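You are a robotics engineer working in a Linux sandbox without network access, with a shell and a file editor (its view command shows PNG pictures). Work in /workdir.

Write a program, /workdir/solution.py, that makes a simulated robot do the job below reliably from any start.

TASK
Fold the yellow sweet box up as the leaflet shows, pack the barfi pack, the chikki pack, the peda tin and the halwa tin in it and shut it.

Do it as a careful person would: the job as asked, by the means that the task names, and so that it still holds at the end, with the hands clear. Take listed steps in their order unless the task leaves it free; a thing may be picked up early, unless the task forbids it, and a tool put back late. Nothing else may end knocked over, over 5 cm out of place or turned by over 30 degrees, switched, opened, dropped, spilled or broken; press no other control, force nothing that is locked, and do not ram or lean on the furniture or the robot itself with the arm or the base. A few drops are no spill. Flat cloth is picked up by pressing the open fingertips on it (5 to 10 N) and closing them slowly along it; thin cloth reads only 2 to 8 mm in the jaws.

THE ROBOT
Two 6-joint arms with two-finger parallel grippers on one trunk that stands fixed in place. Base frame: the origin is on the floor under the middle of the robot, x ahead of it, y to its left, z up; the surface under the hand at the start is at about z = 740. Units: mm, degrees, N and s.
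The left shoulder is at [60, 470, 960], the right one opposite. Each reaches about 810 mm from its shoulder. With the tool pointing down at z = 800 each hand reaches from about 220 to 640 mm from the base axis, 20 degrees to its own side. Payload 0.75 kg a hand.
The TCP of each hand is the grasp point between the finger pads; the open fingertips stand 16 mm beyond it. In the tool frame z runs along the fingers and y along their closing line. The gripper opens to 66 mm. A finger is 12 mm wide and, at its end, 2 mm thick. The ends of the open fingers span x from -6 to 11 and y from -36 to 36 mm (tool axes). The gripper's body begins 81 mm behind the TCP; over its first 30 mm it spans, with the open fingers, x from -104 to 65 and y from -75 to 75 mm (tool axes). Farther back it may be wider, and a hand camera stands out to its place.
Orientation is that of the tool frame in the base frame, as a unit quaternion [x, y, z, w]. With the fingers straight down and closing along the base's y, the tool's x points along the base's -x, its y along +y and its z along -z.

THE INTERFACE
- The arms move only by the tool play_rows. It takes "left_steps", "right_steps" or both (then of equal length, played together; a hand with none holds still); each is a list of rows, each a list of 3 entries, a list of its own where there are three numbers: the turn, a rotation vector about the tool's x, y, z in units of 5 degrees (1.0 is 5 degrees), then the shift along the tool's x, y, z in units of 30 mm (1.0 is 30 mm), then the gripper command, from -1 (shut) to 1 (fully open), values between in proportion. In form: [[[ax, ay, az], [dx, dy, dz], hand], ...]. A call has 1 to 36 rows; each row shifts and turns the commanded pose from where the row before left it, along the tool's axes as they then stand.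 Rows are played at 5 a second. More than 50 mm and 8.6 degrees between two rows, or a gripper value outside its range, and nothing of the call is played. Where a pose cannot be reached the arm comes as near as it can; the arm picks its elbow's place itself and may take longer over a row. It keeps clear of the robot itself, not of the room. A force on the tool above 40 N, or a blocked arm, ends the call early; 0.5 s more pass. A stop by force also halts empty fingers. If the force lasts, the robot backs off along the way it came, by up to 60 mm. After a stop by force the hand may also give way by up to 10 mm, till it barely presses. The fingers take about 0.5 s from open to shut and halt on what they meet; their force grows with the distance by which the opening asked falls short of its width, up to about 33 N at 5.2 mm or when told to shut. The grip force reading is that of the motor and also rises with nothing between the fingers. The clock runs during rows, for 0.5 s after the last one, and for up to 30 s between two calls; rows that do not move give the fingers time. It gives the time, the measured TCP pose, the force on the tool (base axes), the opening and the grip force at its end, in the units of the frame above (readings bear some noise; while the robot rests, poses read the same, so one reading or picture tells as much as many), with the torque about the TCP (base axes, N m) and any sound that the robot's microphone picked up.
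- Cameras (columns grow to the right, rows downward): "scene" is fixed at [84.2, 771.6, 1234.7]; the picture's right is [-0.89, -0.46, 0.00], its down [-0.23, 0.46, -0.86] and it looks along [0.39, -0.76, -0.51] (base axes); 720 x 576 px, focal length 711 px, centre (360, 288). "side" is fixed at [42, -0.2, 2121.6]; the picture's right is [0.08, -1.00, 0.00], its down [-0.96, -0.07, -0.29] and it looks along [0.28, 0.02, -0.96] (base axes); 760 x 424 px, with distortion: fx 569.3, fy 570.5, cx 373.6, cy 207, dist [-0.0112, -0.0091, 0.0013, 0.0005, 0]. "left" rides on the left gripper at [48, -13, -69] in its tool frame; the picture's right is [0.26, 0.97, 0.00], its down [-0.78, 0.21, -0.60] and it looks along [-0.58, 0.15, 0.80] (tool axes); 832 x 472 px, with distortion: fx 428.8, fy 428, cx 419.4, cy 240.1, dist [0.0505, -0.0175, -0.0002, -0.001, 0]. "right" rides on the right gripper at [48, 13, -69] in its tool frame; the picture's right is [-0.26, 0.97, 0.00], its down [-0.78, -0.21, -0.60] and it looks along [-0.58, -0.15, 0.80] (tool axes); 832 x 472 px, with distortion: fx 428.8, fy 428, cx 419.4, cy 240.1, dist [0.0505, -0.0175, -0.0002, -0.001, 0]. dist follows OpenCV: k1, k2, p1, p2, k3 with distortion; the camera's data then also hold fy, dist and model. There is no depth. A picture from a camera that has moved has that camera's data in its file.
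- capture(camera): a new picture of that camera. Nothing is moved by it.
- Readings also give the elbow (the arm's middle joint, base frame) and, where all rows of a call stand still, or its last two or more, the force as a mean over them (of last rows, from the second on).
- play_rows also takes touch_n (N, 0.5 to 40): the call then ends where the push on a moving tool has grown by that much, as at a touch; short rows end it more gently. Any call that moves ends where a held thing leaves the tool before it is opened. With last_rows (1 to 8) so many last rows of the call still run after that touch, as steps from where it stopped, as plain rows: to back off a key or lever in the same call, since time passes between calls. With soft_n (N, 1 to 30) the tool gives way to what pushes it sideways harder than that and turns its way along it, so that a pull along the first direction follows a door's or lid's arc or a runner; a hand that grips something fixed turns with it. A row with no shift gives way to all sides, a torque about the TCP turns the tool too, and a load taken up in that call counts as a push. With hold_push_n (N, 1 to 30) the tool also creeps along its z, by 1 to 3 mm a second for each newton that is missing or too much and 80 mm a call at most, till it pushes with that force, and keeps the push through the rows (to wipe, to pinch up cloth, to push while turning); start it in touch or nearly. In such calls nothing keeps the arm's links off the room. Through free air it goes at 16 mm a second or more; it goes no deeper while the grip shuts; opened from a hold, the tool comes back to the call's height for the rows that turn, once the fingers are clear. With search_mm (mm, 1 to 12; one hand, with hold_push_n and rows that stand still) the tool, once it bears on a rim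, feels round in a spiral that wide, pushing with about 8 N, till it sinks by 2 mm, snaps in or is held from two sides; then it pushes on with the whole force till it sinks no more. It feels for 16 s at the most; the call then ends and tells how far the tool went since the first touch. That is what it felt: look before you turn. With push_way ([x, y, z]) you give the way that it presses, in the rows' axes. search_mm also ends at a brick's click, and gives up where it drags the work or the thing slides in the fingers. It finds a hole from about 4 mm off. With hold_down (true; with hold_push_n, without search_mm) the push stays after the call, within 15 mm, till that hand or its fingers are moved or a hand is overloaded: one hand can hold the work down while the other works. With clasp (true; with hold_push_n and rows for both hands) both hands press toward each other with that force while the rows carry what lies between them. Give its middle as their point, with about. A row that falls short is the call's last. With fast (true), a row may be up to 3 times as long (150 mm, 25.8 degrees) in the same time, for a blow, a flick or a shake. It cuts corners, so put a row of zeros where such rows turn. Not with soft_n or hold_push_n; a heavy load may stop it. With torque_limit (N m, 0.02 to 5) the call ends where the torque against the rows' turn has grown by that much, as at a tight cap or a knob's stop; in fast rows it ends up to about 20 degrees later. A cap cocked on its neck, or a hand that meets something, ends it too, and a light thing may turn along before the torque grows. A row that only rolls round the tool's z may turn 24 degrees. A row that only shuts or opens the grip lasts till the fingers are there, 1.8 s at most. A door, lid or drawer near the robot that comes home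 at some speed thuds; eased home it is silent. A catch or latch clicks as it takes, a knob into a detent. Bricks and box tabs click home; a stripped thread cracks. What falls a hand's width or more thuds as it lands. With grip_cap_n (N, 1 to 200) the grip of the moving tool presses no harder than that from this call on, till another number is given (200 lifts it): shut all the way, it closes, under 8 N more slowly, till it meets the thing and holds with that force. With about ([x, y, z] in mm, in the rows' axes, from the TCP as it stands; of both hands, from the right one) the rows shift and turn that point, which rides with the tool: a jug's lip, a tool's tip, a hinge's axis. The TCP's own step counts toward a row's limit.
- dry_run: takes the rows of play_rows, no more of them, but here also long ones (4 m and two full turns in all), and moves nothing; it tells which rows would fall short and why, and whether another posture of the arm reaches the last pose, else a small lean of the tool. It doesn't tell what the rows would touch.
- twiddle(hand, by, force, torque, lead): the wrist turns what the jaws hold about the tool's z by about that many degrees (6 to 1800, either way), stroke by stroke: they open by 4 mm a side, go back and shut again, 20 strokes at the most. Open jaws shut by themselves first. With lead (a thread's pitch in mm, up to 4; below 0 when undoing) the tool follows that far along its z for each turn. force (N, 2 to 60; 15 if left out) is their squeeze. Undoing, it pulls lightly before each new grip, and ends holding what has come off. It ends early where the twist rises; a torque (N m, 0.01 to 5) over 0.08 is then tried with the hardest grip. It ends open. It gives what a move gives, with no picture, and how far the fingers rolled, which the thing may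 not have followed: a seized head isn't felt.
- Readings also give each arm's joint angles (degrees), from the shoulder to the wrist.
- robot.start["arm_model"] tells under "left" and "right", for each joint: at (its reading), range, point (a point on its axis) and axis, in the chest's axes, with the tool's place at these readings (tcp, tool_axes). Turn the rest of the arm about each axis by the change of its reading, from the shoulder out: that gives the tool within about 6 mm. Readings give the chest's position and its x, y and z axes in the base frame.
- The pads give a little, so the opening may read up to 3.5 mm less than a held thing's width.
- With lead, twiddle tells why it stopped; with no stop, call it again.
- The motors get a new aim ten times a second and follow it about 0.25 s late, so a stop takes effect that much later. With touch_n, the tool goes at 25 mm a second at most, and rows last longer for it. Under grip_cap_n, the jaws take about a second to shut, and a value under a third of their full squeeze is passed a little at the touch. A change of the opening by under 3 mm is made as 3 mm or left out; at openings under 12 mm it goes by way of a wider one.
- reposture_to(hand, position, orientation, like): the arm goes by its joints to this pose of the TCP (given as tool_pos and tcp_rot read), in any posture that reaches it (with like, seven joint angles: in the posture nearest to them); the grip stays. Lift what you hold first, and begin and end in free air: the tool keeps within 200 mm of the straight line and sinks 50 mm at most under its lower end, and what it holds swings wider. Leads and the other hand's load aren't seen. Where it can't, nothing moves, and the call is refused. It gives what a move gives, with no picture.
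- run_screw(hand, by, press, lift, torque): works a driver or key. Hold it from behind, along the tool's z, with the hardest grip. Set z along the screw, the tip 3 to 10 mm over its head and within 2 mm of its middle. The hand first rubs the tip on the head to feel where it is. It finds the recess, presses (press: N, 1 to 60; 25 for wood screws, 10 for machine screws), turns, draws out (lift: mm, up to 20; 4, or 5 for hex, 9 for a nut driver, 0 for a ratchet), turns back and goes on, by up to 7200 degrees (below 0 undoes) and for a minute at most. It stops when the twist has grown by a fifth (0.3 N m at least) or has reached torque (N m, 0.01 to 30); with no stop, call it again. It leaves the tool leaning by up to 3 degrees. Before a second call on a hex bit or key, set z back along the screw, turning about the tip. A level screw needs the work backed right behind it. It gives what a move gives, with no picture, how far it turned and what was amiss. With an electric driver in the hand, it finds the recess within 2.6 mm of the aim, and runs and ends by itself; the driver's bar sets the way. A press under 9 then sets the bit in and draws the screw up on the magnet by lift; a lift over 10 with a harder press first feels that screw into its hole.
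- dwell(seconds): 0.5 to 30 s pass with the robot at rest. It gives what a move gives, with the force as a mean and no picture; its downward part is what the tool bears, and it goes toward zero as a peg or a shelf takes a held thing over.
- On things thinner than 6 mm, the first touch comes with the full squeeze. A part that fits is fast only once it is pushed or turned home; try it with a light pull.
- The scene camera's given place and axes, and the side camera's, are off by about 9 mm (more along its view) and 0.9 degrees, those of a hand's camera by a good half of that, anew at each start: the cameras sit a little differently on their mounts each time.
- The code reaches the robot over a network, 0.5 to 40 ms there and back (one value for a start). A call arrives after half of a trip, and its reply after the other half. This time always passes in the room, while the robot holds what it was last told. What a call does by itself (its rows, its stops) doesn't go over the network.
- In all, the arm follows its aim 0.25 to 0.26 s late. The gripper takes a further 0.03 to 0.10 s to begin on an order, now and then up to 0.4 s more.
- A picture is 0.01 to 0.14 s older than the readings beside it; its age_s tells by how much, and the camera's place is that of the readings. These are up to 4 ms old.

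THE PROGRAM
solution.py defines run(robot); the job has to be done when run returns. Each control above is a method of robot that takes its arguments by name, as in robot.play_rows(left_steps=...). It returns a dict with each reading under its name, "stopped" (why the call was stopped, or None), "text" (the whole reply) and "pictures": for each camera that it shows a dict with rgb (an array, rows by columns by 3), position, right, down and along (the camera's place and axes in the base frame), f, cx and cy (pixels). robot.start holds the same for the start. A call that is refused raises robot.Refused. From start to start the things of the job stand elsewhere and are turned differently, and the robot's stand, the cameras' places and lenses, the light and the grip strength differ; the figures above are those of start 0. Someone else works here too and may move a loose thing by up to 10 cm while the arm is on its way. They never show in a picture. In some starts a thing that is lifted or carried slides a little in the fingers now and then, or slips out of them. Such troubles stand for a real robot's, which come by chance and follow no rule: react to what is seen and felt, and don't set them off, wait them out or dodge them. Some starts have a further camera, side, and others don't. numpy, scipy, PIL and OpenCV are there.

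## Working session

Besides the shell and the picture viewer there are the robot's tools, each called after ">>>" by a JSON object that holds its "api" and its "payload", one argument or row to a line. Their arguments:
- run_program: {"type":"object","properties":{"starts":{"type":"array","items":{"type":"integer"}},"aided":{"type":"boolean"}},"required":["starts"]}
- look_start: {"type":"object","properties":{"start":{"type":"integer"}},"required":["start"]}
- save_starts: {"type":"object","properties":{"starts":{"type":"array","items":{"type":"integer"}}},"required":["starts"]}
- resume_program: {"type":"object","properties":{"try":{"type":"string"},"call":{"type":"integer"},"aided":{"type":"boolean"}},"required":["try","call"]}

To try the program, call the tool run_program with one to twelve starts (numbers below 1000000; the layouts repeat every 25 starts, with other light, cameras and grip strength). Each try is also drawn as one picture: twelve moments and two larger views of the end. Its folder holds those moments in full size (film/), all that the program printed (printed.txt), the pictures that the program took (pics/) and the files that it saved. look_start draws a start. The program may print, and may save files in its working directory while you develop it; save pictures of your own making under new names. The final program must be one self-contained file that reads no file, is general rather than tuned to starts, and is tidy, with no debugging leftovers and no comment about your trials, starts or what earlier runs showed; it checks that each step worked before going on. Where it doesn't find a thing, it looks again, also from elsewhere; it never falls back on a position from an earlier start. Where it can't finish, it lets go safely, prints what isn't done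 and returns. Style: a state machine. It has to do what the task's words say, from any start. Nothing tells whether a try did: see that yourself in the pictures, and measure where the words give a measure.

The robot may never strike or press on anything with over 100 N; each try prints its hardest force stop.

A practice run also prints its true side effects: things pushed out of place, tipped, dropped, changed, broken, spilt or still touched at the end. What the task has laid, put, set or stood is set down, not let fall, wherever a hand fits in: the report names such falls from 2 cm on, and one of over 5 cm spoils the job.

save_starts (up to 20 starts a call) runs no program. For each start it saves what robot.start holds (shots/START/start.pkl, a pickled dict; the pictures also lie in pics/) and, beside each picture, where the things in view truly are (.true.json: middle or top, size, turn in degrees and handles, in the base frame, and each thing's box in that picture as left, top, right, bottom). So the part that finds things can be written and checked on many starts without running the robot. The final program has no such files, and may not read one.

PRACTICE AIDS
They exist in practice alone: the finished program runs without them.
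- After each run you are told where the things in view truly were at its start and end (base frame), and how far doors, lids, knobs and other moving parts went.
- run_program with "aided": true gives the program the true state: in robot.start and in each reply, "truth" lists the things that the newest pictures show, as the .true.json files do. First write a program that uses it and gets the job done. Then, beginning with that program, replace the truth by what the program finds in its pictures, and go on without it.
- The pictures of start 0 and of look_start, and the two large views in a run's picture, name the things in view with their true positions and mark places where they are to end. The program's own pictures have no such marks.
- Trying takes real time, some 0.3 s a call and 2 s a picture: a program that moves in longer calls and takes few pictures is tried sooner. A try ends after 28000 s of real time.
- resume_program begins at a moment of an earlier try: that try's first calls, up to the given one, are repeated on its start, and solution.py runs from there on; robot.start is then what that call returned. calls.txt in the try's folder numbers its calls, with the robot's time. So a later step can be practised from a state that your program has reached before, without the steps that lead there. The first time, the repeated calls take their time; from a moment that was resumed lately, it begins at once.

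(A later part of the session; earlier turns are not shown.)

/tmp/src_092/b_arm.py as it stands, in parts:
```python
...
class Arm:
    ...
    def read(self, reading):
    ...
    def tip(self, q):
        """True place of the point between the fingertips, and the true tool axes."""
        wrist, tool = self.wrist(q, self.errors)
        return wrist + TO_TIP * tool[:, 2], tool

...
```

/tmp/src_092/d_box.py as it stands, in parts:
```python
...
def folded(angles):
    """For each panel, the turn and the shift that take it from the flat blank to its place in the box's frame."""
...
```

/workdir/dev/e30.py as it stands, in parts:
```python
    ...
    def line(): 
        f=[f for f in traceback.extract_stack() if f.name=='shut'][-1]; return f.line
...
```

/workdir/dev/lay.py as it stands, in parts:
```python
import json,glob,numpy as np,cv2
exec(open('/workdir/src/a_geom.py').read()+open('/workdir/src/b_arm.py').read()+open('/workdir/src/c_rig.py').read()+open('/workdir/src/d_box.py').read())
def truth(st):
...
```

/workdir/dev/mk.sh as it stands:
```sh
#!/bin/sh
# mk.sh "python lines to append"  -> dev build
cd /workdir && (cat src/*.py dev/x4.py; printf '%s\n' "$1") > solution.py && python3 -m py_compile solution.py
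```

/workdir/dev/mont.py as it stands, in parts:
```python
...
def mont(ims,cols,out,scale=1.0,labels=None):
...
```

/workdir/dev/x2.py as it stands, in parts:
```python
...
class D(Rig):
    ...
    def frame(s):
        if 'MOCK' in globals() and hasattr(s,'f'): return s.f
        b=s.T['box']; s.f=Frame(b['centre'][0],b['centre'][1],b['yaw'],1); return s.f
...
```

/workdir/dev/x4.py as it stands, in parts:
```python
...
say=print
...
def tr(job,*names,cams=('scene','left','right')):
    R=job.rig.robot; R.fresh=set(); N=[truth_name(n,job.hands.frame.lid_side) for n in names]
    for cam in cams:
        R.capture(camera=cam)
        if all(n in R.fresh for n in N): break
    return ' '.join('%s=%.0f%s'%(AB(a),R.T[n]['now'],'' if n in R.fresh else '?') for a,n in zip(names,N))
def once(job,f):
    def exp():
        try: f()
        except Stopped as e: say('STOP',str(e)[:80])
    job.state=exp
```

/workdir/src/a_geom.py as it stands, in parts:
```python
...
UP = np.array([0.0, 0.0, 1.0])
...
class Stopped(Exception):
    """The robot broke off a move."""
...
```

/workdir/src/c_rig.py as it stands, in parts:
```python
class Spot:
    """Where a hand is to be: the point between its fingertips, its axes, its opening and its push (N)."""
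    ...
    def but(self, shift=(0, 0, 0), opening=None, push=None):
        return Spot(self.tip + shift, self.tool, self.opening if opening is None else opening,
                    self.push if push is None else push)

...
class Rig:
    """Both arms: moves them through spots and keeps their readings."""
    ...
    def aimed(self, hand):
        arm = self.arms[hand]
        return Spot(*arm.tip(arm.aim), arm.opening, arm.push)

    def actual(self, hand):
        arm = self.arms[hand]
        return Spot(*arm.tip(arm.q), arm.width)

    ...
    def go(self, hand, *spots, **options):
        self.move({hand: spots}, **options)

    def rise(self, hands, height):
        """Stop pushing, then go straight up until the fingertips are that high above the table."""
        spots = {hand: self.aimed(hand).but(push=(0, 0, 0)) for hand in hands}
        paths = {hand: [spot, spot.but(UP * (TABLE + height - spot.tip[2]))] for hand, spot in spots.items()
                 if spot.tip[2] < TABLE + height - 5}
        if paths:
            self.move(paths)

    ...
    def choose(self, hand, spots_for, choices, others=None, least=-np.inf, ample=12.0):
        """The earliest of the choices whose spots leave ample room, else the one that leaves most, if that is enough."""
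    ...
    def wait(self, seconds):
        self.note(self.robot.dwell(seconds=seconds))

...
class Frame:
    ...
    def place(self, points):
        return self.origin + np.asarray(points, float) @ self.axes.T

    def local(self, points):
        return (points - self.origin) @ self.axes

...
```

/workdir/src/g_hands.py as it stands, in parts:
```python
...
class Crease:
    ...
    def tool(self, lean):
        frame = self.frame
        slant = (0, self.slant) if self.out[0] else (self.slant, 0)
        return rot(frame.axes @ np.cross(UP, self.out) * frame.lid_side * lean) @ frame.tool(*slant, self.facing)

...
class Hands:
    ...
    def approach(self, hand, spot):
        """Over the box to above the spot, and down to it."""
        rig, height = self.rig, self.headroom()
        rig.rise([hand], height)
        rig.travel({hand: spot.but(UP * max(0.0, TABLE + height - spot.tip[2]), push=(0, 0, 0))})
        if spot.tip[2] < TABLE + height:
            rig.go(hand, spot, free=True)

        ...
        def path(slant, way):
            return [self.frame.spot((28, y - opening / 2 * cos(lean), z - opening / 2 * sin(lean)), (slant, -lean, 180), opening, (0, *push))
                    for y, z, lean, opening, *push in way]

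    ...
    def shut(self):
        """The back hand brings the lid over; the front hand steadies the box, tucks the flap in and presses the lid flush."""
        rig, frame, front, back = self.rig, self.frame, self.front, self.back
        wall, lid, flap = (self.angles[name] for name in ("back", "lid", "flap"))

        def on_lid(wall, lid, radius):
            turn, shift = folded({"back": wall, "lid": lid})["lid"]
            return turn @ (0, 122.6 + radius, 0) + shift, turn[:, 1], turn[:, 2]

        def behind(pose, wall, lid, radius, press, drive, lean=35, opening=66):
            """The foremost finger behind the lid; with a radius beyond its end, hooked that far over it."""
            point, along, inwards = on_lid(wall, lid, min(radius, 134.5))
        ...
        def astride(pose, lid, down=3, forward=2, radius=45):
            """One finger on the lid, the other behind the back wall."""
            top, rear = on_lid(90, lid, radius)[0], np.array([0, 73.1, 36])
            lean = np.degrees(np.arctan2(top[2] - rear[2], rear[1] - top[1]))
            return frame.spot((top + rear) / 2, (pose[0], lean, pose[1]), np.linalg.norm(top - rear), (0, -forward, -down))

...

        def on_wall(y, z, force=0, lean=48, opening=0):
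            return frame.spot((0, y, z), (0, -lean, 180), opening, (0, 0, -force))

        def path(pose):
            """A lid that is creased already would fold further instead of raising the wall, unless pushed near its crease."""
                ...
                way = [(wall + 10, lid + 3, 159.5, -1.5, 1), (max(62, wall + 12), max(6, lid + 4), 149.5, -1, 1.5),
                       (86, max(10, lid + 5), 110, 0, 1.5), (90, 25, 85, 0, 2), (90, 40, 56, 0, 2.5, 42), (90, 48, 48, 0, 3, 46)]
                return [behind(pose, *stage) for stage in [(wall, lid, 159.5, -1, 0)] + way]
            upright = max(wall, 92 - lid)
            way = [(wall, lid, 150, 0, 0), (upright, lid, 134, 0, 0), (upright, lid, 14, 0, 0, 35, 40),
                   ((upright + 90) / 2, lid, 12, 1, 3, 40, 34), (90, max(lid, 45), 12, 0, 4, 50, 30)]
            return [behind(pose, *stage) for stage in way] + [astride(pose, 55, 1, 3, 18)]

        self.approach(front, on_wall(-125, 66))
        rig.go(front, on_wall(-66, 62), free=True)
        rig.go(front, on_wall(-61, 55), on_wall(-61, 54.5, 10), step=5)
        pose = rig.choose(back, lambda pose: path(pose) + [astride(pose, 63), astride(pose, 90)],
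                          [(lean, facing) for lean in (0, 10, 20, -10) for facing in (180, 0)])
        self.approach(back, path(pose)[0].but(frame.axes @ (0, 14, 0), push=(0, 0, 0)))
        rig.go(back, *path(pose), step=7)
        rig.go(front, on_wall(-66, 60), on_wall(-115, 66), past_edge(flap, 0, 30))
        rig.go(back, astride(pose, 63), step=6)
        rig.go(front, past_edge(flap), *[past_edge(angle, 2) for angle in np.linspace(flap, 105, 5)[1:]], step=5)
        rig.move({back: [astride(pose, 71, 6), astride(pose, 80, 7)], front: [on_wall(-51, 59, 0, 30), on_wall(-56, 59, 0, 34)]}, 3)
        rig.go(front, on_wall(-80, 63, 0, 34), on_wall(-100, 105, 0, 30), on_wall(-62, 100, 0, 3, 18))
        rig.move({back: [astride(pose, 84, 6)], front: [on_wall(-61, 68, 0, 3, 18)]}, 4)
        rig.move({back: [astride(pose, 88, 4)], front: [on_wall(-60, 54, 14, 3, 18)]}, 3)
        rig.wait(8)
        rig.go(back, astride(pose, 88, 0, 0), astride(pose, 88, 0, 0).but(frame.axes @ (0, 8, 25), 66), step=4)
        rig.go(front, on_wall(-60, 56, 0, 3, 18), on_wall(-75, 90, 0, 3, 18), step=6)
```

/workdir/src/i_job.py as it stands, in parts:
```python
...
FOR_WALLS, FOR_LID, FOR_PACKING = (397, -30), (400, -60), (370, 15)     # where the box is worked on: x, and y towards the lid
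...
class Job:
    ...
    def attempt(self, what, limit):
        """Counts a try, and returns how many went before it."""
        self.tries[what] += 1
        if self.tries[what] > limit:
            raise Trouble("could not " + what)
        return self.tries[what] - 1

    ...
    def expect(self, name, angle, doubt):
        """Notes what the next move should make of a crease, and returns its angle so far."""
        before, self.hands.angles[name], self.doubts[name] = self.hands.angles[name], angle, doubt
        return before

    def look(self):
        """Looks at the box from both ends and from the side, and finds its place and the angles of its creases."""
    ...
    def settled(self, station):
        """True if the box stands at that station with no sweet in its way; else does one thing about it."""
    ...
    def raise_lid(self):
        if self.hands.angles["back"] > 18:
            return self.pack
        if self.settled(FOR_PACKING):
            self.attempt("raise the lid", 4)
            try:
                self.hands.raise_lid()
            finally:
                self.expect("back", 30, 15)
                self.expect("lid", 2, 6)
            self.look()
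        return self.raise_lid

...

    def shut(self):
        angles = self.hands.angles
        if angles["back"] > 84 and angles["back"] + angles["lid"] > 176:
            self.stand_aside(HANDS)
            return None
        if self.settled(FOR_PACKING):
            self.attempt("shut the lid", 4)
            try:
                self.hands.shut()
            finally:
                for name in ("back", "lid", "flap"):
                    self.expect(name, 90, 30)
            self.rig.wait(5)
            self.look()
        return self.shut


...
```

```bash
cd /workdir; cat src/h_porter.py src/f_eyes.py; sed -n 296,320p src/i_job.py; cat /tmp/t4.py; ls runs | tail -20
```

```text
class Porter:
    """Takes the sweets from place to place."""

    def __init__(self, hands, eyes, sweets, leaflet):
        self.hands, self.rig, self.eyes, self.sweets, self.leaflet = hands, hands.rig, eyes, sweets, leaflet

    def obstacles(self, sweet):
        """Points of all that stands up from the table, but for that sweet."""
        box = self.hands.surface()
        return np.vstack([box[box[:, 2] > TABLE + 6], self.leaflet, [0, 0, 0]] + [each.surface() for each in self.sweets if each is not sweet])

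    @staticmethod
    def grasp(sweet, pose, place, yaw, floor=0.0):
        tool = rot_z(yaw) @ attitude(*pose)
        return Spot(np.r_[place, TABLE + floor + sweet.height / 2] + (sweet.height / 2 - 6) * tool[:, 2], tool, sweet.width)

    def plan(self, sweet, goals, leans, floor):
        """The hand's spots for taking the sweet and for leaving it at one of the goals (place and heading); or None."""
        obstacles = self.obstacles(sweet)

        def ends(choice):
            pose, yaw, goal = choice
            return self.grasp(sweet, pose, sweet.place, yaw), self.grasp(sweet, pose, *goal, floor)

        def spots(choice):
            start, end = ends(choice)
            yield from (start.but(UP * lift, 66) for lift in (0, 40, 90))
            yield from (end.but(opening=0), end.but(UP * 70))
            yield from self.route(sweet, start, end, obstacles)

        yaws = range(0, 360, 30) if sweet.round else (sweet.yaw, sweet.yaw + 180)
        choices = [((along, across, facing), yaw, (place, yaw if turned is None else turned)) for along, across in leans
                   for place, turned in goals for yaw in sorted(yaws, key=lambda yaw: abs(wrap(yaw - (turned or 0))))
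                   for facing in (180, 0)]
        choice = self.rig.choose(hand_for(sweet.place), spots, choices, [obstacles], 0.0, 4.9)
        return choice and (*ends(choice), choice[2][0], choice[2][1] - choice[1])

    @staticmethod
    def route(sweet, start, end, obstacles):
        """Spots along which the held sweet goes from above its start to above its end, no higher than it must."""
        count = start.rows_to(end, 25.0) + 1
        spots, lifts = [start.towards(end, part) for part in np.linspace(0, 1, count)], []
        for spot in spots:
            away = np.linalg.norm(obstacles[:, :2] - spot.tip[:2], axis=1)
            lift = np.max(obstacles[away < sweet.radius + 12, 2] - TABLE + 12, initial=18)
            while spot.but(lift * UP).distance(np.vstack([obstacles[away < 200], [0, 0, 0]])) < 10:
                lift += 10
            lifts.append(lift)
        return [spot.but(max(lifts[max(k - 1, 0):k + 2]) * UP) for k, spot in enumerate(spots)]

    def carry(self, sweet, plan):
        """Picks the sweet up and sets it down as planned."""
        rig, hand, (start, end, place, turn) = self.rig, hand_for(sweet.place), plan
        self.hands.approach(hand, start.but(36 * UP, 66))
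        start = start.but(self.offset(hand, sweet))
        rig.go(hand, start.but(24 * UP, 66), start.but(opening=66), step=6)
        if rig.actual(hand).tip[2] > start.tip[2] + 7:
            raise Stopped("the fingers came down on something")
        rig.go(hand, start.but(opening=0), start.but(opening=0), grip_cap_n=12)
        if not self.holds(hand, sweet):
            raise Stopped("the fingers missed the " + sweet.name)
        end = end.but(UP * (rig.actual(hand).tip[2] - start.tip[2]))
        sweet.held_by = hand
        rig.go(hand, *[spot.but(opening=0) for spot in self.route(sweet, start, end, self.obstacles(sweet))], step=26, free=True, loaded=True)
        if not self.holds(hand, sweet):
            raise Stopped("the " + sweet.name + " slipped out")
        sweet.place, sweet.yaw = place, sweet.yaw + turn
        rig.go(hand, end.but(14 * UP, 0), step=12, free=True)
        rig.go(hand, end.but(opening=0), end.but(opening=0, push=-2.5 * UP), step=4)
        self.release(sweet, end)

    def offset(self, hand, sweet):
        """How far the sweet is from its known place, as the hand above it sees it; nothing if the fingers hide too much."""
        for miss, pose in sweet.finds(self.eyes.take(hand)):
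            if np.linalg.norm(pose[:2] - sweet.place) < 13 and (sweet.round or abs(wrap(2 * (pose[2] - sweet.yaw))) < 20):
                return np.r_[pose[:2] - sweet.place, 0] * (miss < 2.4)
        raise Stopped("the " + sweet.name + " is no longer where it was seen")

    def holds(self, hand, sweet):
        return sweet.width - 9 < self.rig.arms[hand].width < sweet.width + 9

    def release(self, sweet, spot):
        hand, sweet.held_by = sweet.held_by, None
        opened = spot.but(opening=self.rig.arms[hand].width + 8)
        self.rig.go(hand, opened, opened, opened.but(UP * (TABLE + 75 - spot.tip[2])), step=10, grip_cap_n=200)

    def set_down(self, sweet):
        """After a stop: lowers the sweet where it is, if it is still in the fingers, until it rests on something."""
        rig, hand = self.rig, sweet.held_by
        spot = rig.actual(hand).but(opening=0)
        sweet.place = spot.tip[:2]
        while self.holds(hand, sweet) and rig.actual(hand).tip[2] < spot.tip[2] + 4 and spot.tip[2] > TABLE + 3:
            spot = spot.but(-UP * min(8.0, spot.tip[2] - TABLE - 2))
            rig.go(hand, spot, step=4)
        self.release(sweet, rig.actual(hand))

    def draw_in(self, sweet, table_end):
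        """Slides a sweet that is too far off for a grasp towards the shoulder, with the shut fingers on its top."""
        rig, hand = self.rig, hand_for(sweet.place)
        top = np.r_[sweet.place, TABLE + sweet.height]
        way = (np.clip(shoulder(hand), -table_end, table_end) - top) * (1, 1, 0)
        way /= np.linalg.norm(way)
        bearing = np.degrees(np.arctan2(way[1], way[0]))

        def spot(pose, drawn, lift, push=(0, 0, 0)):
            return Spot(top + drawn * way + lift * UP, rot_z(bearing) @ attitude(*pose), 0, push)

        pose = rig.choose(hand, lambda pose: [spot(pose, 0, 0), spot(pose, 0, 65), spot(pose, 90, 0)],
                          [(lean, across, facing) for across in (0, 15, -15, 30, -30) for lean in (20, 30, 40, 50)
                           for facing in (0, 90, 270)], [self.obstacles(sweet)])
        self.hands.approach(hand, spot(pose, 0, 10))
        rig.go(hand, spot(pose, 0, 0), spot(pose, 0, 0, -4 * UP), spot(pose, 90, 0, -4 * UP), spot(pose, 90, 15), step=6)
        sweet.place = sweet.place + 90 * way[:2]


def hand_for(place):
    return "left" if place[1] > 0 else "right"


class Eyes:
    """Takes pictures, and keeps what is known of the cameras' true places."""

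    def __init__(self, rig):
        self.rig = rig
        self.mounts = {}
        for hand, arm in rig.arms.items():
            picture = rig.robot.start["pictures"][hand]
            self.mounts[hand] = (arm.read_tool.T @ (np.array(picture["position"]) - arm.read_tcp) + TO_TCP * UP,
                                 arm.read_tool.T @ camera_axes(picture))
        picture = rig.robot.start["pictures"]["scene"]
        self.scene = (np.array(picture["position"], float), camera_axes(picture))
        self.finger_margin = 45

    def camera(self, hand, q, errors=None):
        """Place and axes of a hand's camera at these joint readings."""
        arm = self.rig.arms[hand]
        errors = arm.errors if errors is None else errors
        wrist, tool = arm.wrist(q, errors)
        shift, axes = self.mounts[hand]
        return wrist + tool @ (shift + errors[6:9]), tool @ rot(errors[9:12]) @ axes

    def spot(self, hand, target, bearing, slope, distance, roll=0.0):
        """The spot from which the hand's camera, at that bearing and slope from the target, sees it beyond the fingers."""
        shift, axes = self.mounts[hand]
        eye = target + distance * (sin(slope) * heading(bearing) + cos(slope) * UP)
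        along, right = -sin(slope - 9) * heading(bearing) - cos(slope - 9) * UP, heading(bearing + 90)
        tool = rot(along * roll) @ np.array([right, np.cross(along, right), along]).T @ axes.T
        return Spot(eye - tool @ (shift - TO_TIP * UP), tool, 66)

    def survey(self, hand, frame, count):
        """Spots all over the flat blank with joint angles as unlike as may be, in the order of the wrist's roll."""
        spots = [self.spot(hand, frame.place((0, y, 0)), *sight) for y in (-60, 50, 160)
                 for sight in itertools.product(range(0, 360, 30), (16, 38, 60), (230, 320), (-18, 0, 18))]
        spots = [spot for spot in spots if spot.tip[2] > TABLE + 75 and SIGN[hand] * spot.tip[1] < 150
                 and (spot.points() @ (1, 0, -0.55)).max() < LEAFLET - 0.55 * TABLE - 30
                 and spot.points()[:, 0].min() > BENCH + 25 and self.rig.room(hand, [spot]) > 15]
        joints = np.array([self.rig.arms[hand].joints_for(spot.tip, spot.tool) for spot in spots])
        scaled, chosen = joints / joints.std(0), [int(joints[:, 5].argmin())]
        while len(chosen) < count:
            chosen.append(int(np.linalg.norm(scaled[:, None] - scaled[chosen], axis=2).min(1).argmax()))
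        return [spots[k] for k in sorted(chosen, key=lambda k: joints[k, 5])]

    def take(self, name, doubt=(1.0, 0.15)):
        return self.view(name, self.rig.robot.capture(camera=name)["pictures"][name], doubt)

    def view(self, name, picture, doubt):
        view = View(picture, *(self.camera(name, self.rig.arms[name].q) if name in HANDS else self.scene), doubt)
        ball = 42.0 * np.vstack([np.eye(3), -np.eye(3)])
        for hand, arm in self.rig.arms.items():
            spot = self.rig.actual(hand)
            for side in (-1, 1):
                for k in range(len(FINGER) - 1):
                    view.hide(spot.tip + finger_points(spot.opening, side, FINGER[k:k + 2]) @ spot.tool.T,
                              self.finger_margin if hand == name else 5)
            if hand != name:
                wrist, _, elbow, _ = forward(hand, arm.q + arm.errors[:6])
                for body in (spot.points()[48:], np.vstack([wrist + ball, elbow + ball]), np.vstack([elbow + ball, shoulder(hand) + ball])):
                    view.hide(body, 5)
        return view

    def calibrate(self, sightings, frame, scene_view):
        """Finds the arms' and cameras' errors, and returns the blank's true place, from where the cameras stood over it."""
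        def misses(values):
            true = Frame(*values[-3:], frame.lid_side)
            back = frame.axes @ true.axes.T
            errors, result = dict(zip(HANDS, values[:-3].reshape(2, -1))), []
            for hand, q, (seen_position, seen_axes), weights in sightings:
                position, axes = self.camera(hand, q, errors[hand])
                miss = weights @ np.r_[frame.place(true.local(position)) - seen_position, rot_vector(back @ axes @ seen_axes.T)]
                result.append(miss / (1 + miss @ miss / 25) ** 0.4 if robust else miss)
            return np.r_[np.concatenate(result), values[:-3] / np.tile(ARM_DOUBT, 2)]

        values = np.r_[np.zeros(2 * len(ARM_DOUBT)), frame.origin[:2], frame.yaw]
        for robust in (False, True):
            values = least_squares(misses, values, max_nfev=8, xtol=1e-4).x
        for arm, errors in zip(self.rig.arms.values(), values[:-3].reshape(2, -1)):
            arm.errors = errors
        frame = Frame(*values[-3:], frame.lid_side)
        scene_view.doubt = np.repeat([9.0, 0.9], 3)
        seen = sighting(scene_view, frame)
        self.scene, self.finger_margin = seen[0] if seen else self.scene, 12
        return frame


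def camera_axes(picture):
    u, _, v = np.linalg.svd(np.array([picture["right"], picture["down"], picture["along"]], float).T)
    return u @ v


def sighting(view, frame):
    """The camera's pose as the flat blank shows it, and the weights of its errors; None if the blank doesn't fit."""
    fit = Fit([view], frame, {}, (0.01, 0.01, 0.01), {})
    fit.search()
    fit.refine((40, 30, 24, 16, 12, 8, 6, 4, 4))
    if fit.agreement < 0.7:
        return None
    spread = np.linalg.inv(fit.information + np.diag(view.doubt ** -2.0)) + np.diag(np.repeat([0.5, 0.1], 3) ** 2)
    return view.pose(fit.values[-6:]), np.linalg.inv(np.linalg.cholesky(spread))
        return self.roll_front

    def roll_front(self):
        hands = self.hands
        if hands.angles["front"] > 84 and (self.rig.clicks or self.tries["lock the front wall"] > 3):
            self.locked = ("front", "top", "inner", "near front ear", "far front ear")
            hands.angles.update(dict.fromkeys(self.locked, 90.0))
            return self.fold_wings
        if min(hands.angles[name] for name in EARS) < 55:
            return self.fold_ears
        for name, side in SIDES.items():
            angle = hands.angles[name + " side"]
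            if not 80 < angle < 90.5 and self.tries["set the %s side" % name] < 2 + self.tries["lock the front wall"]:
                if self.settled(FOR_WALLS):
                    self.attempt("set the %s side" % name, 9)
                    self.expect(name + " side", SIDE_ANGLE, 6)
                    hands.unbrace(hands.back, hands.brace(hands.back, side, SIDE_ANGLE + (6 if angle < 85 else -2)))
                    self.look()
                return self.roll_front
        if self.settled(FOR_WALLS) and self.inner_wall_prised():
            self.attempt("lock the front wall", 7)
            self.rig.clicks = 0
            try:
                hands.roll()
                hands.seat()
import glob,re,sys
for r in sorted(sum((glob.glob('runs/'+a) for a in sys.argv[1:]),[])):
    L=open(r+'/log.txt').read().split('\n')
    k=[i for i,l in enumerate(L) if '<module>.shut.shut' in l or 'exp.f.shut' in l]
    if not k: continue
    i=k[0]; sh=lambda s:re.sub(r'\s+',' ',s)
    print(r[5:],'| 5',sh(L[i-3]),'| 6',sh(L[i-1]),'| 7',sh(L[i].split('shut ')[-1]),sh(L[i+1]))
105_start9
106_start3
107_start17
108_start3
109_start3
110_start3
111_start3
112_start17
113_start3
114_start3
115_start3
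116_start3
117_start3
118_start10
118_start14
118_start15
118_start16
118_start18
118_start9
119_start10
```

```bash
cd /workdir; ls runs/119_start10 runs/119_start10/pics | head -60; cat runs/119_start10/printed.txt | head -40; python3 /tmp/t4.py '118*' '10[0-7]*'
```

```text
runs/119_start10:
calls.txt
film
film.png
log.txt
pics
printed.txt
solution.py
st595.pkl
trace.txt

runs/119_start10/pics:
653_left.json
653_left.png
657_scene.json
657_scene.png
658_left.json
658_left.png
659_right.json
659_right.png
661_scene.json
661_scene.png
662_left.json
662_left.png
663_right.json
663_right.png
669_scene.json
669_scene.png
671_scene.json
671_scene.png
673_scene.json
673_scene.png
675_scene.json
675_scene.png
677_scene.json
677_scene.png
679_scene.json
679_scene.png
681_scene.json
681_scene.png
683_scene.json
683_scene.png
686_scene.json
686_scene.png
688_scene.json
688_scene.png
689_scene.json
689_scene.png
595 == shut t=1440
595 == exp t=1440
1 rig.go(front, on_wall(-66, 62), free=True) ba=28 li=-1? fl=58? [ -1. -65.  64.]
2 rig.go(front, on_wall(-61, 55), on_wall(-61, 54.5, ba=28 li=-1? fl=58? [ -1. -62.  54.]
3 rig.go(back, *path(pose), step=7) ba=90 li=42 fl=58 [-1. 59. 65.]
4 rig.go(front, on_wall(-66, 60), on_wall(-115, 66), ba=90 li=42 fl=58 [  -1. -116.   80.]
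5 rig.go(back, astride(pose, 63), step=6) ba=90 li=53 fl=58 [ 1. 51. 59.]
6 rig.go(front, past_edge(flap), *[past_edge(angle,  ba=90 li=51 fl=93 [  1. -64.  60.]
7 rig.move({back: [astride(pose, 71, 6), astride(pos ba=90 li=65 fl=106 [ 2. 47. 56.] [  1. -62.  51.]
8 rig.go(front, on_wall(-80, 63, 0, 34), on_wall(-10 ba=90 li=72 fl=60 [ -2. -62. 101.]
9 rig.move({back: [astride(pose, 84, 6)], front: [on ba=89 li=83 fl=54 [ 0. 50. 46.] [ -0. -61.  70.]
10 rig.move({back: [astride(pose, 88, 4)], front: [on ba=87 li=92 fl=-3 [-1. 49. 46.] [  0. -60.  58.]
11 rig.go(back, astride(pose, 88, 0, 0), astride(pose ba=87 li=92 fl=-3 [-0. 58. 72.]
12 rig.go(front, on_wall(-60, 56, 0, 3, 18), on_wall( ba=86 li=79 fl=18 [ -0. -74.  89.]
ba=86 li=79 fl=18
DONE 631 t=1498 {'bring the box to its place of work': 4, 'prise up the inner': 2, 'prise up the far side': 2, 'prise up the far wing': 2, 'pack the halwa tin': 2}
118_start10 | 5  l e[ 0.8 -1.8 4.2] | 6  r e[ 1.1 -5.7 -2.8] | 7 l F[-6 8 14] w53 g1 r F[ 7 5 -9] w0 g24  l e[ 3.8 -3.3 8.3] r e[ 2.4 -7.4 -7.3]
118_start14 | 5  l e[ 0.4 1.8 -2.1] | 6  r e[ 1.7 -2.6 -0.4] | 7 l F[-4 6 8] w51 g1 r F[ 7 3 -6] w0 g26  l e[ 1. 3.2 -2.5] r e[ 1.5 -5.7 -5. ]
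118_start15 | 5  l e[-1.6 0.1 -2.1] | 6  r e[2.5 0.5 0.9] | 7 l F[-5 6 9] w54 g1 r F[ 7 5 -2] w0 g26  l e[-1. 1.8 -2.3] r e[ 2.1 -4.6 -6.7]
118_start16 | 5  l e[-0. 0.3 -1.3] | 6  r e[ 1.4 -1.6 -0.1] | 7 l F[-5 7 11] w54 g2 r F[ 8 4 -8] w0 g26  l e[0.6 0.4 0. ] r e[ 1.1 -4.3 -6.9]
118_start18 | 5  l e[-0.9 -1.1 -0.1] | 6  r e[ 1.3 -2. 1.2] | 7 l F[-5 7 8] w52 g1 r F[ 8 5 -6] w0 g26  l e[-0.3 -1. -0.6] r e[ 1.3 -4.9 -3.4]
118_start9 | 5  l e[-0.7 -0.5 0. ] | 6  r e[ 2.5 -1.8 -1.9] | 7 l F[-5 5 8] w52 g1 r F[ 8 6 -1] w0 g26  l e[-0. 1.2 -1.2] r e[ 3.9 -4.6 -5.7]
```

```bash
cd /workdir; cat dev/mont.py; tail -40 runs/118_start10/trace.txt; cat runs/119_start10/log.txt | grep -v capt | cut -c1-200 | head -50
```

```text
import cv2, numpy as np, sys
def mont(ims,cols,out,scale=1.0,labels=None):
    ims=[cv2.resize(i,None,fx=scale,fy=scale,interpolation=cv2.INTER_AREA if scale<1 else cv2.INTER_CUBIC) for i in ims]
    H=max(i.shape[0] for i in ims); W=max(i.shape[1] for i in ims)
    rows=(len(ims)+cols-1)//cols
    M=np.zeros((rows*H,cols*W,3),np.uint8)
    for k,i in enumerate(ims):
        i=np.ascontiguousarray(i)
        if labels: cv2.putText(i,str(labels[k]),(4,18),0,0.6,(0,0,255),2)
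        M[k//cols*H:k//cols*H+i.shape[0],k%cols*W:k%cols*W+i.shape[1]]=i
    cv2.imwrite(out,M)
if __name__=='__main__':
    fs=sys.argv[4:]
    mont([cv2.imread(f) for f in fs],int(sys.argv[2]),sys.argv[1],float(sys.argv[3]),[f.split('/')[-1][:-4] for f in fs])
340 look 0.98 [400 -60 0] e0.4,0.9,0.2 to=90(90) in=90(89) ffe=90(90) nfe=90(90)
354 look 0.98 [401 -64 -1] e0.3,1.6,-0.3 to=90(94) in=90(85) nw=29(29)
368 look 0.98 [401 -65 -1] e0.7,1.5,-0.2 fw=10(11)
382 look 0.97 [400 -67 -1] e1.3,1.4,-0.8 fw=31(33) nbe=80(84)
396 look 0.99 [401 -66 -1] e0.7,1.0,0.2 fl=28(28) nbe=77(84)
435 look 0.98 [400 -67 -1] e1.3,0.9,-0.7 fl=59(59) fw=89(89) nw=94(93)
435 == raise_lid t=1082
445 look 0.96 [370 13 -0] e1.2,1.2,-0.1 nbe=83(84)
459 look 0.89 [369 8 0] e1.4,1.2,0.2 ba=28(28) fbe=81(88)
459 == pack t=1149
462 peer barfi [ 445. -442.] 0.9:[ 446. -441.    0.] e [-1.5  1.7] 0 z 11.0 t 0
467 above barfi 0.6:[ 2.2 -1.6] -0
480 look 0.90 [371 9 0] e2.8,0.7,-0.7
483 peer barfi [404.  -8.] 3.4:[403.  -8.   3.] e [-0.5  0.3] 2 z 14.0 t 0
487 peer chikk [ 636. -433.] 0.6:[ 636. -433.  126.] e [-1.8  0.5] 0 z 10.0 t 0
492 above chikk 0.3:[ 1.7 -1.6] -0
504 look 0.89 [371 9 0] e2.7,0.7,-0.7 fbe=72(88) nbe=83(87)
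507 peer chikk [335.  -9.] 1.3:[333.  -9. 180.] e [ 1.9 -0.7] -1 z 13.0 t 0
510 peer peda  [524. 319.] 4.5:[533. 313. -67.] e [10.  -7.1]  z 11.0 t 0
514 peer peda  [533. 313.] 4.2:[531. 314.  19.] e [ 8.4 -5.6]  z 11.0 t 0
518 peer peda  [531. 314.] 4.1:[532. 313.  18.] e [ 9.2 -6.5]  z 11.0 t 0
524 peer peda  [526. 317.] 4.4:[532. 313. -27.] e [ 9.2 -7.3]  z 11.0 t 0
528 peer peda  [532. 313.] 1.0:[527. 320. -12.] e [3.7 0.2]  z 11.0 t 0
533 above peda  2.2:[-1.2  1.5] 31
546 look 0.88 [371 9 0] e2.5,0.8,0.2 fbe=76(88)
550 peer peda  [401.  46.] 1.7:[401.  41. 124.] e [ 1.4 -0.9]  z 14.0 t 0
555 peer halwa [430. 353.] 1.8:[428. 353.  92.] 6.8:[618. 445.  -4.] e [3.5 1.1]  z 11.0 t 0
560 above halwa 1.9:[-54.9  11.4] -89
561 stopped: the halwa tin is no longer where it was seen
567 look 0.89 [370 8 0] e2.5,0.4,0.1 li=-3(-1) fw=86(89) nbe=86(87)
570 peer halwa [428. 353.] 2.3:[374. 367.   5.] 6.3:[593. 458.   5.] e [4.7 0.8]  z 11.0 t 0
574 peer halwa [374. 367.] 0.5:[373. 367. -14.] 23.4:[ 354.  388. -130.] e [4.5 1.4]  z 11.0 t 0
579 above halwa 1.3:[-1.1 -1.2] 24
592 look 0.88 [370 8 0] e2.5,0.4,0.2 nbe=83(87)
595 peer halwa [340.  45.] 0.9:[341.  43. -18.] 23.8:[215.  11.   2.] e [ 2.4 -2.4]  z 14.0 t 0
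595 == shut t=1440
621 look 0.95 [381 -1 2] e1.8,-0.7,0.3 ba=50(50) li=54(54) fl=19(20) fbe=81(89) nbe=80(89)
632 look 0.88 [371 12 0] e2.4,-0.1,-0.6 fw=89(89) nbe=81(87)
658 look 0.16 [479 20 9] e31.9,83.9,72.2 tilt62 ba=-16(87) li=19(95) fl=90(-116) fbe=88(89) nbe=88(89) nw=92(89)
until 658
596 play shut.approach.travel l F[2 0 2] w66 g0 r F[-5 -3  1] w0 g24
      r e[ 0.  -0.7  0.3]
597 play shut.approach.mv l F[0 0 2] w66 g0 r F[ 1 -1  3] w0 g24
      r e[-0.4  1.1  1.4]
598 play f.shut.mv l F[ 3 -1  2] w66 g0 r F[-5 -4  2] w0 g23
      r e[-0.7  1.5  2.1]
602 play f.shut.mv l F[ 1 -2  2] w66 g0 r F[ 0 -1 13] w0 g23
      r e[-1.2 -1.5 -0.6]
606 play approach.rise.mv l F[ 1  0 -4] w66 g0 r F[ 0  0 14] w0 g23
      l e[1.3 0.2 2.5]
607 play shut.approach.travel l F[ 8 -2 -3] w66 g0 r F[ 0 -1 15] w0 g23
      l e[ 0.5  1.3 -1.2]
608 play shut.approach.mv l F[ 1 -1  4] w66 g0 r F[ 0  0 14] w0 g23
      l e[-1.3  0.8 -3.3]
609 play f.shut.mv l F[-6  5  2] w66 g0 r F[ 0  0 14] w0 g23
610 play f.shut.mv l F[1 0 5] w66 g1 r F[ 0  0 14] w0 g23
      l e[-1.  -2.1  4.7]
612 play f.shut.mv l F[ 1 -1  5] w66 g1 r F[ 0  0 -5] w0 g23
      r e[-0.8 -0.9 -1.8]
614 play f.shut.mv l F[-6  6  4] w56 g0 r F[ 0  0 -5] w0 g24
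      l e[ 0.6 -2.1  4.1]
616 play f.shut.mv l F[-5  7 10] w56 g2 r F[ -6 -10   1] w0 g24
      r e[ 0.6 -5.4 -2.4]
618 play f.shut.mv l F[-7  9 12] w53 g1 r F[ 8  4 -8] w0 g23
      l e[ 2.5 -3.1  7.4] r e[ 0.7 -6.3 -8.1]
620 play f.shut.mv l F[0 2 5] w53 g1 r F[-6 -8  0] w18 g0
      r e[-2.   0.3  1.3]
622 play f.shut.mv l F[-6  6  2] w53 g0 r F[ 0 -1  4] w18 g1
      l e[ 0.   0.1 -1.2] r e[-0.1 -0.3  1.6]
624 play f.shut.mv l F[-6  7  2] w50 g0 r F[-2 -3 22] w18 g0
      l e[-1.4 -1.3  0.7] r e[ 0.2 -0.2  3.6]
626 dwel f.shut.wait l F[-3  4  2] w50 g0 r F[-2 -4 24] w18 g0
627 play f.shut.mv l F[ 5 -6 -3] w66 g0 r F[-2 -3 23] w18 g0
      l e[-0.1 -0.3  1.2]
629 play f.shut.mv l F[ 5 -4 -4] w66 g0 r F[ 7  9 -3] w18 g0
      r e[-0.1  1.  -0.9]
```

```bash
cd /workdir; P=runs/119_start10/pics; python3 - <<'E'
import cv2,sys
sys.path.insert(0,'dev')
from mont import mont
P='runs/119_start10/pics/'
fs=['669_scene','671_scene','673_scene','675_scene','677_scene','679_scene']
ims=[cv2.imread(P+f+'.png')[130:400,230:560] for f in fs]
mont(ims,3,'/tmp/m.png',1.6,fs)
E
```

```text
(no output)
```

View /tmp/m.png

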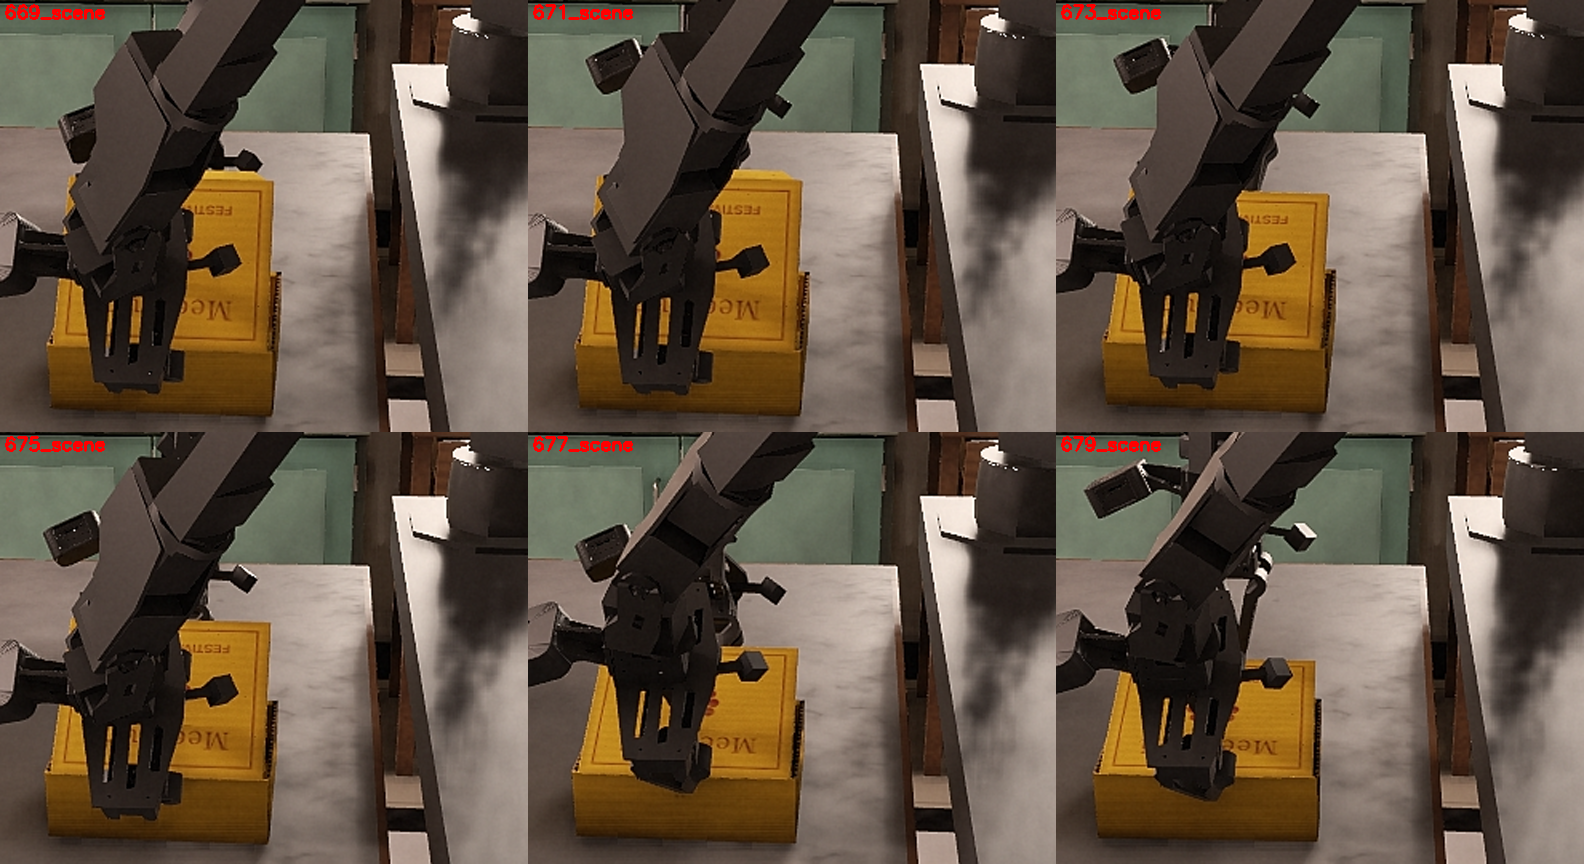

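```bash
cd /workdir; cp -r src /tmp/src_119; python3 - <<'E'
p='src/c_rig.py'; s=open(p).read()
s=s.replace('''    def rise(self, hands, height):''','''    def sink(self, hand, most):
        """Push down harder, by so many newtons at most, till the hand is as low as it was sent; True if it gets there."""
        spot = self.aimed(hand)
        for more in range(3, most + 1, 3):
            if self.actual(hand).tip[2] > spot.tip[2] + 0.5:
                self.go(hand, spot.but(push=spot.push - more * UP))
        return self.actual(hand).tip[2] < spot.tip[2] + 3

    def rise(self, hands, height):''')
open(p,'w').write(s)
p='src/g_hands.py'; s=open(p).read()
s=s.replace('''        rig.go(back, astride(pose, 63), step=6)
''','''        rig.go(back, astride(pose, 63), step=6)
        rig.sink(back, 9)
''')
s=s.replace('''on_wall(-56, 59, 0, 34)]}, 3)
''','''on_wall(-56, 59, 0, 34)]}, 3)
        if not rig.sink(back, 18):
            raise Stopped("the flap does not go in")
''')
open(p,'w').write(s)
E
cat > dev/e31.py <<'E'
LOUD=1; STRICT=0
def prepare(job):
    move=Rig.move; k=[0]
    def mv(s,paths,*a,**kw):
        move(s,paths,*a,**kw)
        F=[f for f in traceback.extract_stack() if f.name in('shut','approach','look')]
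        if F and F[-1].name=='shut':
            k[0]+=1
            if k[0]>2: say(k[0],F[-1].line[4:34],tr(job,'back','lid','flap'),*['%s e%s p%.0f'%(job.hands.frame.local(s.actual(h).tip)[1:].round(),((s.actual(h).tip-s.aimed(h).tip)@job.hands.frame.axes)[1:].round(),-s.aimed(h).push[2]) for h in paths])
    Rig.move=mv
    def f(): job.hands.shut(); say(tr(job,'back','lid','flap'))
    once(job,f)
E
grep -h "== shut" runs/118_*/trace.txt; ls runs/118_*/ -d
sh dev/mk.sh "RESUME='118_start10:595 118_start10:632'
$(cat dev/e31.py)"
```

```text
595 == shut t=1440
607 == shut t=1474
595 == shut t=1494
681 == shut t=1613
530 == shut t=1332
552 == shut t=1369
runs/118_start10/
runs/118_start14/
runs/118_start15/
runs/118_start16/
runs/118_start18/
runs/118_start9/
```

>>> {"api": "resume_program", "payload": {
  "try": "118_start10",
  "call": 595,
  "aided": true
}}

```text
start 10: the program ran to its end; ended at 1500 s after 34 calls; force stops 0; side effects: none; picture: runs/120_start10/film.png
truly, at the start (base frame, mm): yellow sweet box middle [434.0, -116.0, 741.0], turned 12.0 degrees; barfi pack middle [447.0, -443.0, 751.0], turned -180.0 degrees; yellow sweet box inside top [433.0, -114.0, 743.0], turned 12.0 degrees; chikki pack middle [638.0, -434.0, 750.0], turned 126.0 degrees; peda tin middle [523.0, 320.0, 751.0], turned 35.0 degrees; halwa tin middle [334.0, 274.0, 751.0], turned -97.0 degrees; yellow sweet box left lid wing middle [299.0, 52.0, 741.0], turned to 0.0 degrees (shut 90.0, open 0.0); yellow sweet box left front ear middle [350.0, -234.0, 741.0], turned to -0.0 degrees (shut 90.0, open 0.0); yellow sweet box left back ear middle [309.0, -44.0, 741.0], turned to 0.0 degrees (shut 90.0, open 0.0); yellow sweet box left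 side middle [329.0, -138.0, 741.0], turned to -0.0 degrees (shut 90.0, open 0.0); yellow sweet box front wall middle [454.0, -211.0, 741.0], turned to -0.0 degrees (shut 90.0, open 0.0); yellow sweet box lid middle [394.0, 69.0, 741.0], turned to -0.0 degrees (shut 90.0, open 0.0); yellow sweet box wall top middle [460.0, -239.0, 741.0], turned to -0.0 degrees (shut 90.0, open 0.0); yellow sweet box inner wall middle [466.0, -267.0, 741.0], turned to -0.0 degrees (shut 90.0, open 0.0); yellow sweet box lid flap middle [376.0, 155.0, 741.0], turned to 0.0 degrees (shut 90.0, open 0.0); yellow sweet box back wall middle [413.0, -21.0, 741.0], turned to -0.0 degrees (shut 90.0, open 0.0)
truly, at the end (base frame, mm): yellow sweet box middle [372.0, 2.0, 741.0], turned 0.0 degrees; barfi pack middle [407.0, -14.0, 754.0], turned -180.0 degrees; yellow sweet box inside top [372.0, 4.0, 743.0], turned 0.0 degrees; chikki pack middle [335.0, -14.0, 753.0], turned -179.0 degrees; peda tin middle [404.0, 36.0, 754.0], turned 35.0 degrees; halwa tin middle [343.0, 40.0, 754.0], turned -101.0 degrees; yellow sweet box wall top middle [372.0, -67.0, 792.0], turned to 93.4 degrees (shut 90.0, open 0.0); yellow sweet box back wall middle [372.0, 75.0, 767.0], turned to 87.5 degrees (shut 90.0, open 0.0); yellow sweet box lid flap middle [372.0, -59.0, 772.0], turned to 86.5 degrees (shut 90.0, open 0.0); yellow sweet box lid middle [372.0, 9.0, 793.0], turned to 92.3 degrees (shut 90.0, open 0.0); yellow sweet box front wall middle [372.0, -70.0, 767.0], turned to 89.5 degrees (shut 90.0, open 0.0); yellow sweet box inner wall middle [372.0, -63.0, 767.0], turned to 86.7 degrees (shut 90.0, open 0.0); yellow sweet box left back ear middle [319.0, 70.0, 767.0], turned to 89.4 degrees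 (shut 90.0, open 0.0); yellow sweet box right back ear middle [425.0, 70.0, 767.0], turned to 89.4 degrees (shut 90.0, open 0.0); yellow sweet box left lid wing middle [296.0, 6.0, 774.0], turned to 93.6 degrees (shut 90.0, open 0.0); yellow sweet box right lid wing middle [449.0, 6.0, 773.0], turned to 89.1 degrees (shut 90.0, open 0.0)
truly, parts that move: yellow sweet box left lid wing turns from 90 (shut) to 0 (open) degrees: 0 at the start, 0 to 93.7 on the way, 93.6 at the end; yellow sweet box left front ear turns from 90 (shut) to 0 (open) degrees: -0 at the start, -0 to 89.6 on the way, 89.6 at the end; yellow sweet box left back ear turns from 90 (shut) to 0 (open) degrees: 0 at the start, 0 to 90.1 on the way, 89.4 at the end; yellow sweet box left side turns from 90 (shut) to 0 (open) degrees: -0 at the start, -0 to 89.7 on the way, 89.7 at the end; yellow sweet box front wall turns from 90 (shut) to 0 (open) degrees: -0 at the start, -0 to 90.5 on the way, 89.5 at the end; yellow sweet box lid turns from 90 (shut) to 0 (open) degrees: -0 at the start, -1.2 to 92.4 on the way, 92.3 at the end; yellow sweet box wall top turns from 90 (shut) to 0 (open) degrees: -0 at the start, -0 to 93.6 on the way, 93.4 at the end; yellow sweet box inner wall turns from 90 (shut) to 0 (open) degrees: -0 at the start, -0 to 86.7 on the way, 86.7 at the end
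595 == shut t=1440
595 == exp t=1440
3 go(back, *path(pose), step=7) ba=90 li=42 fl=58 [58. 66.] e[-3.  5.] p2
4 go(front, on_wall(-66, 60), on ba=90 li=42 fl=58 [-115.   80.] e[-0. -2.] p-0
5 go(back, astride(pose, 63), st ba=90 li=55 fl=58 [51. 58.] e[-1.  3.] p3
6 sink(back, 9) ba=90 li=60 fl=58 [52. 53.] e[-0. -2.] p6
7 go(front, past_edge(flap), *[p ba=90 li=60 fl=101 [-62.  61.] e[-4. -1.] p-0
8 move({back: [astride(pose, 71, ba=90 li=70 fl=111 [49. 52.] e[-1.  3.] p7 [-62.  53.] e[-6. -6.] p-0
9 ot rig.sink(back, 18): ba=86 li=80 fl=108 [52. 48.] e[ 1. -1.] p10
10 go(front, on_wall(-80, 63, 0,  ba=87 li=84 fl=93 [-63. 101.] e[-1.  1.] p-0
11 move({back: [astride(pose, 84, ba=88 li=86 fl=92 [50. 46.] e[-0. -2.] p6 [-61.  69.] e[-0.  1.] p-0
12 move({back: [astride(pose, 88, ba=88 li=92 fl=87 [48. 47.] e[-2.  1.] p4 [-63.  55.] e[-3.  1.] p14
13 go(back, astride(pose, 88, 0,  ba=88 li=92 fl=86 [58. 73.] e[0. 2.] p-0
14 go(front, on_wall(-60, 56, 0,  ba=88 li=92 fl=86 [-75.  88.] e[ 0. -2.] p-0
ba=88 li=92 fl=86
DONE 629 t=1500 {'bring the box to its place of work': 4, 'prise up the inner': 2, 'prise up the far side': 2, 'prise up the far wing': 2, 'pack the halwa tin': 2}
```

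```bash
cd /workdir; python3 - <<'E'
p='src/g_hands.py'; s=open(p).read()
s=s.replace('''    def shut(self):
''','''    def on_wall(self, y, z, force=0, lean=48, opening=0):
        """The front hand's spot at the front wall's top."""
        return self.frame.spot((0, y, z), (0, -lean, 180), opening, (0, 0, -force))

    def steady(self):
        """Keep the box in its place with the front hand on the front wall."""
        self.approach(self.front, self.on_wall(-125, 66))
        self.rig.go(self.front, self.on_wall(-66, 62), free=True)
        self.rig.go(self.front, self.on_wall(-61, 55), self.on_wall(-61, 54.5, 10), step=5)

    def refold_flap(self):
        """Take the flap of the standing lid by its faces and lay the lid back, which folds the flap over again."""
        rig, frame, hand = self.rig, self.frame, self.back
        names = ("back", "lid", "flap")
        start, end = np.array([self.angles[name] for name in names]), np.array([8, -4, 108])

        def spot(pose, part, opening=0):
            turn, shift = folded(dict(zip(names, start + part * (end - start))))["flap"]
            return Spot(frame.place(turn @ (0, 272, 1.5) + shift), frame.axes @ turn @ frame.axes.T @ frame.tool(0, 90, pose), opening)

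        self.steady()
        pose = rig.choose(hand, lambda pose: [spot(pose, part) for part in (0, 0.5, 1)], (180, 0))
        first, last = spot(pose, 0, 50), spot(pose, 1, 50)
        self.approach(hand, first.but(-45 * first.tool[:, 2]))
        rig.go(hand, first, first.but(opening=0), first.but(opening=0), step=10, grip_cap_n=12)
        rig.go(hand, *[spot(pose, part) for part in np.linspace(0, 1, 7)[1:]], step=10)
        rig.wait(4)
        rig.go(hand, spot(pose, 0.7), spot(pose, 0.7, 66), spot(pose, 0.7, 66).but(70 * UP), step=10, grip_cap_n=200)

    def shut(self):
''')
s=s.replace('''        def on_wall(y, z, force=0, lean=48, opening=0):
            return frame.spot((0, y, z), (0, -lean, 180), opening, (0, 0, -force))

''','')
s=s.replace('''        self.approach(front, on_wall(-125, 66))
        rig.go(front, on_wall(-66, 62), free=True)
        rig.go(front, on_wall(-61, 55), on_wall(-61, 54.5, 10), step=5)
''','''        self.steady()
''')
s=s.replace('''        rig, frame, front, back = self.rig, self.frame, self.front, self.back
        wall, lid, flap''','''        rig, frame, front, back, on_wall = self.rig, self.frame, self.front, self.back, self.on_wall
        wall, lid, flap''')
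open(p,'w').write(s)
p='src/i_job.py'; s=open(p).read()
s=s.replace('''        if self.settled(FOR_PACKING):
            self.attempt("shut the lid", 4)
''','''        if not self.settled(FOR_PACKING):
            return self.shut
        if angles["flap"] < 42:
            self.attempt("fold the flap again", 3)
            try:
                self.hands.refold_flap()
            finally:
                for name, sprung in (("back", 30), ("lid", 25), ("flap", 58)):
                    self.expect(name, sprung, 30)
            self.look()
        else:
            self.attempt("shut the lid", 4)
''')
open(p,'w').write(s)
E
sh dev/mk.sh "RESUME='118_start10:595 118_start10:632'
LOUD=1"
```

```text
(no output)
```

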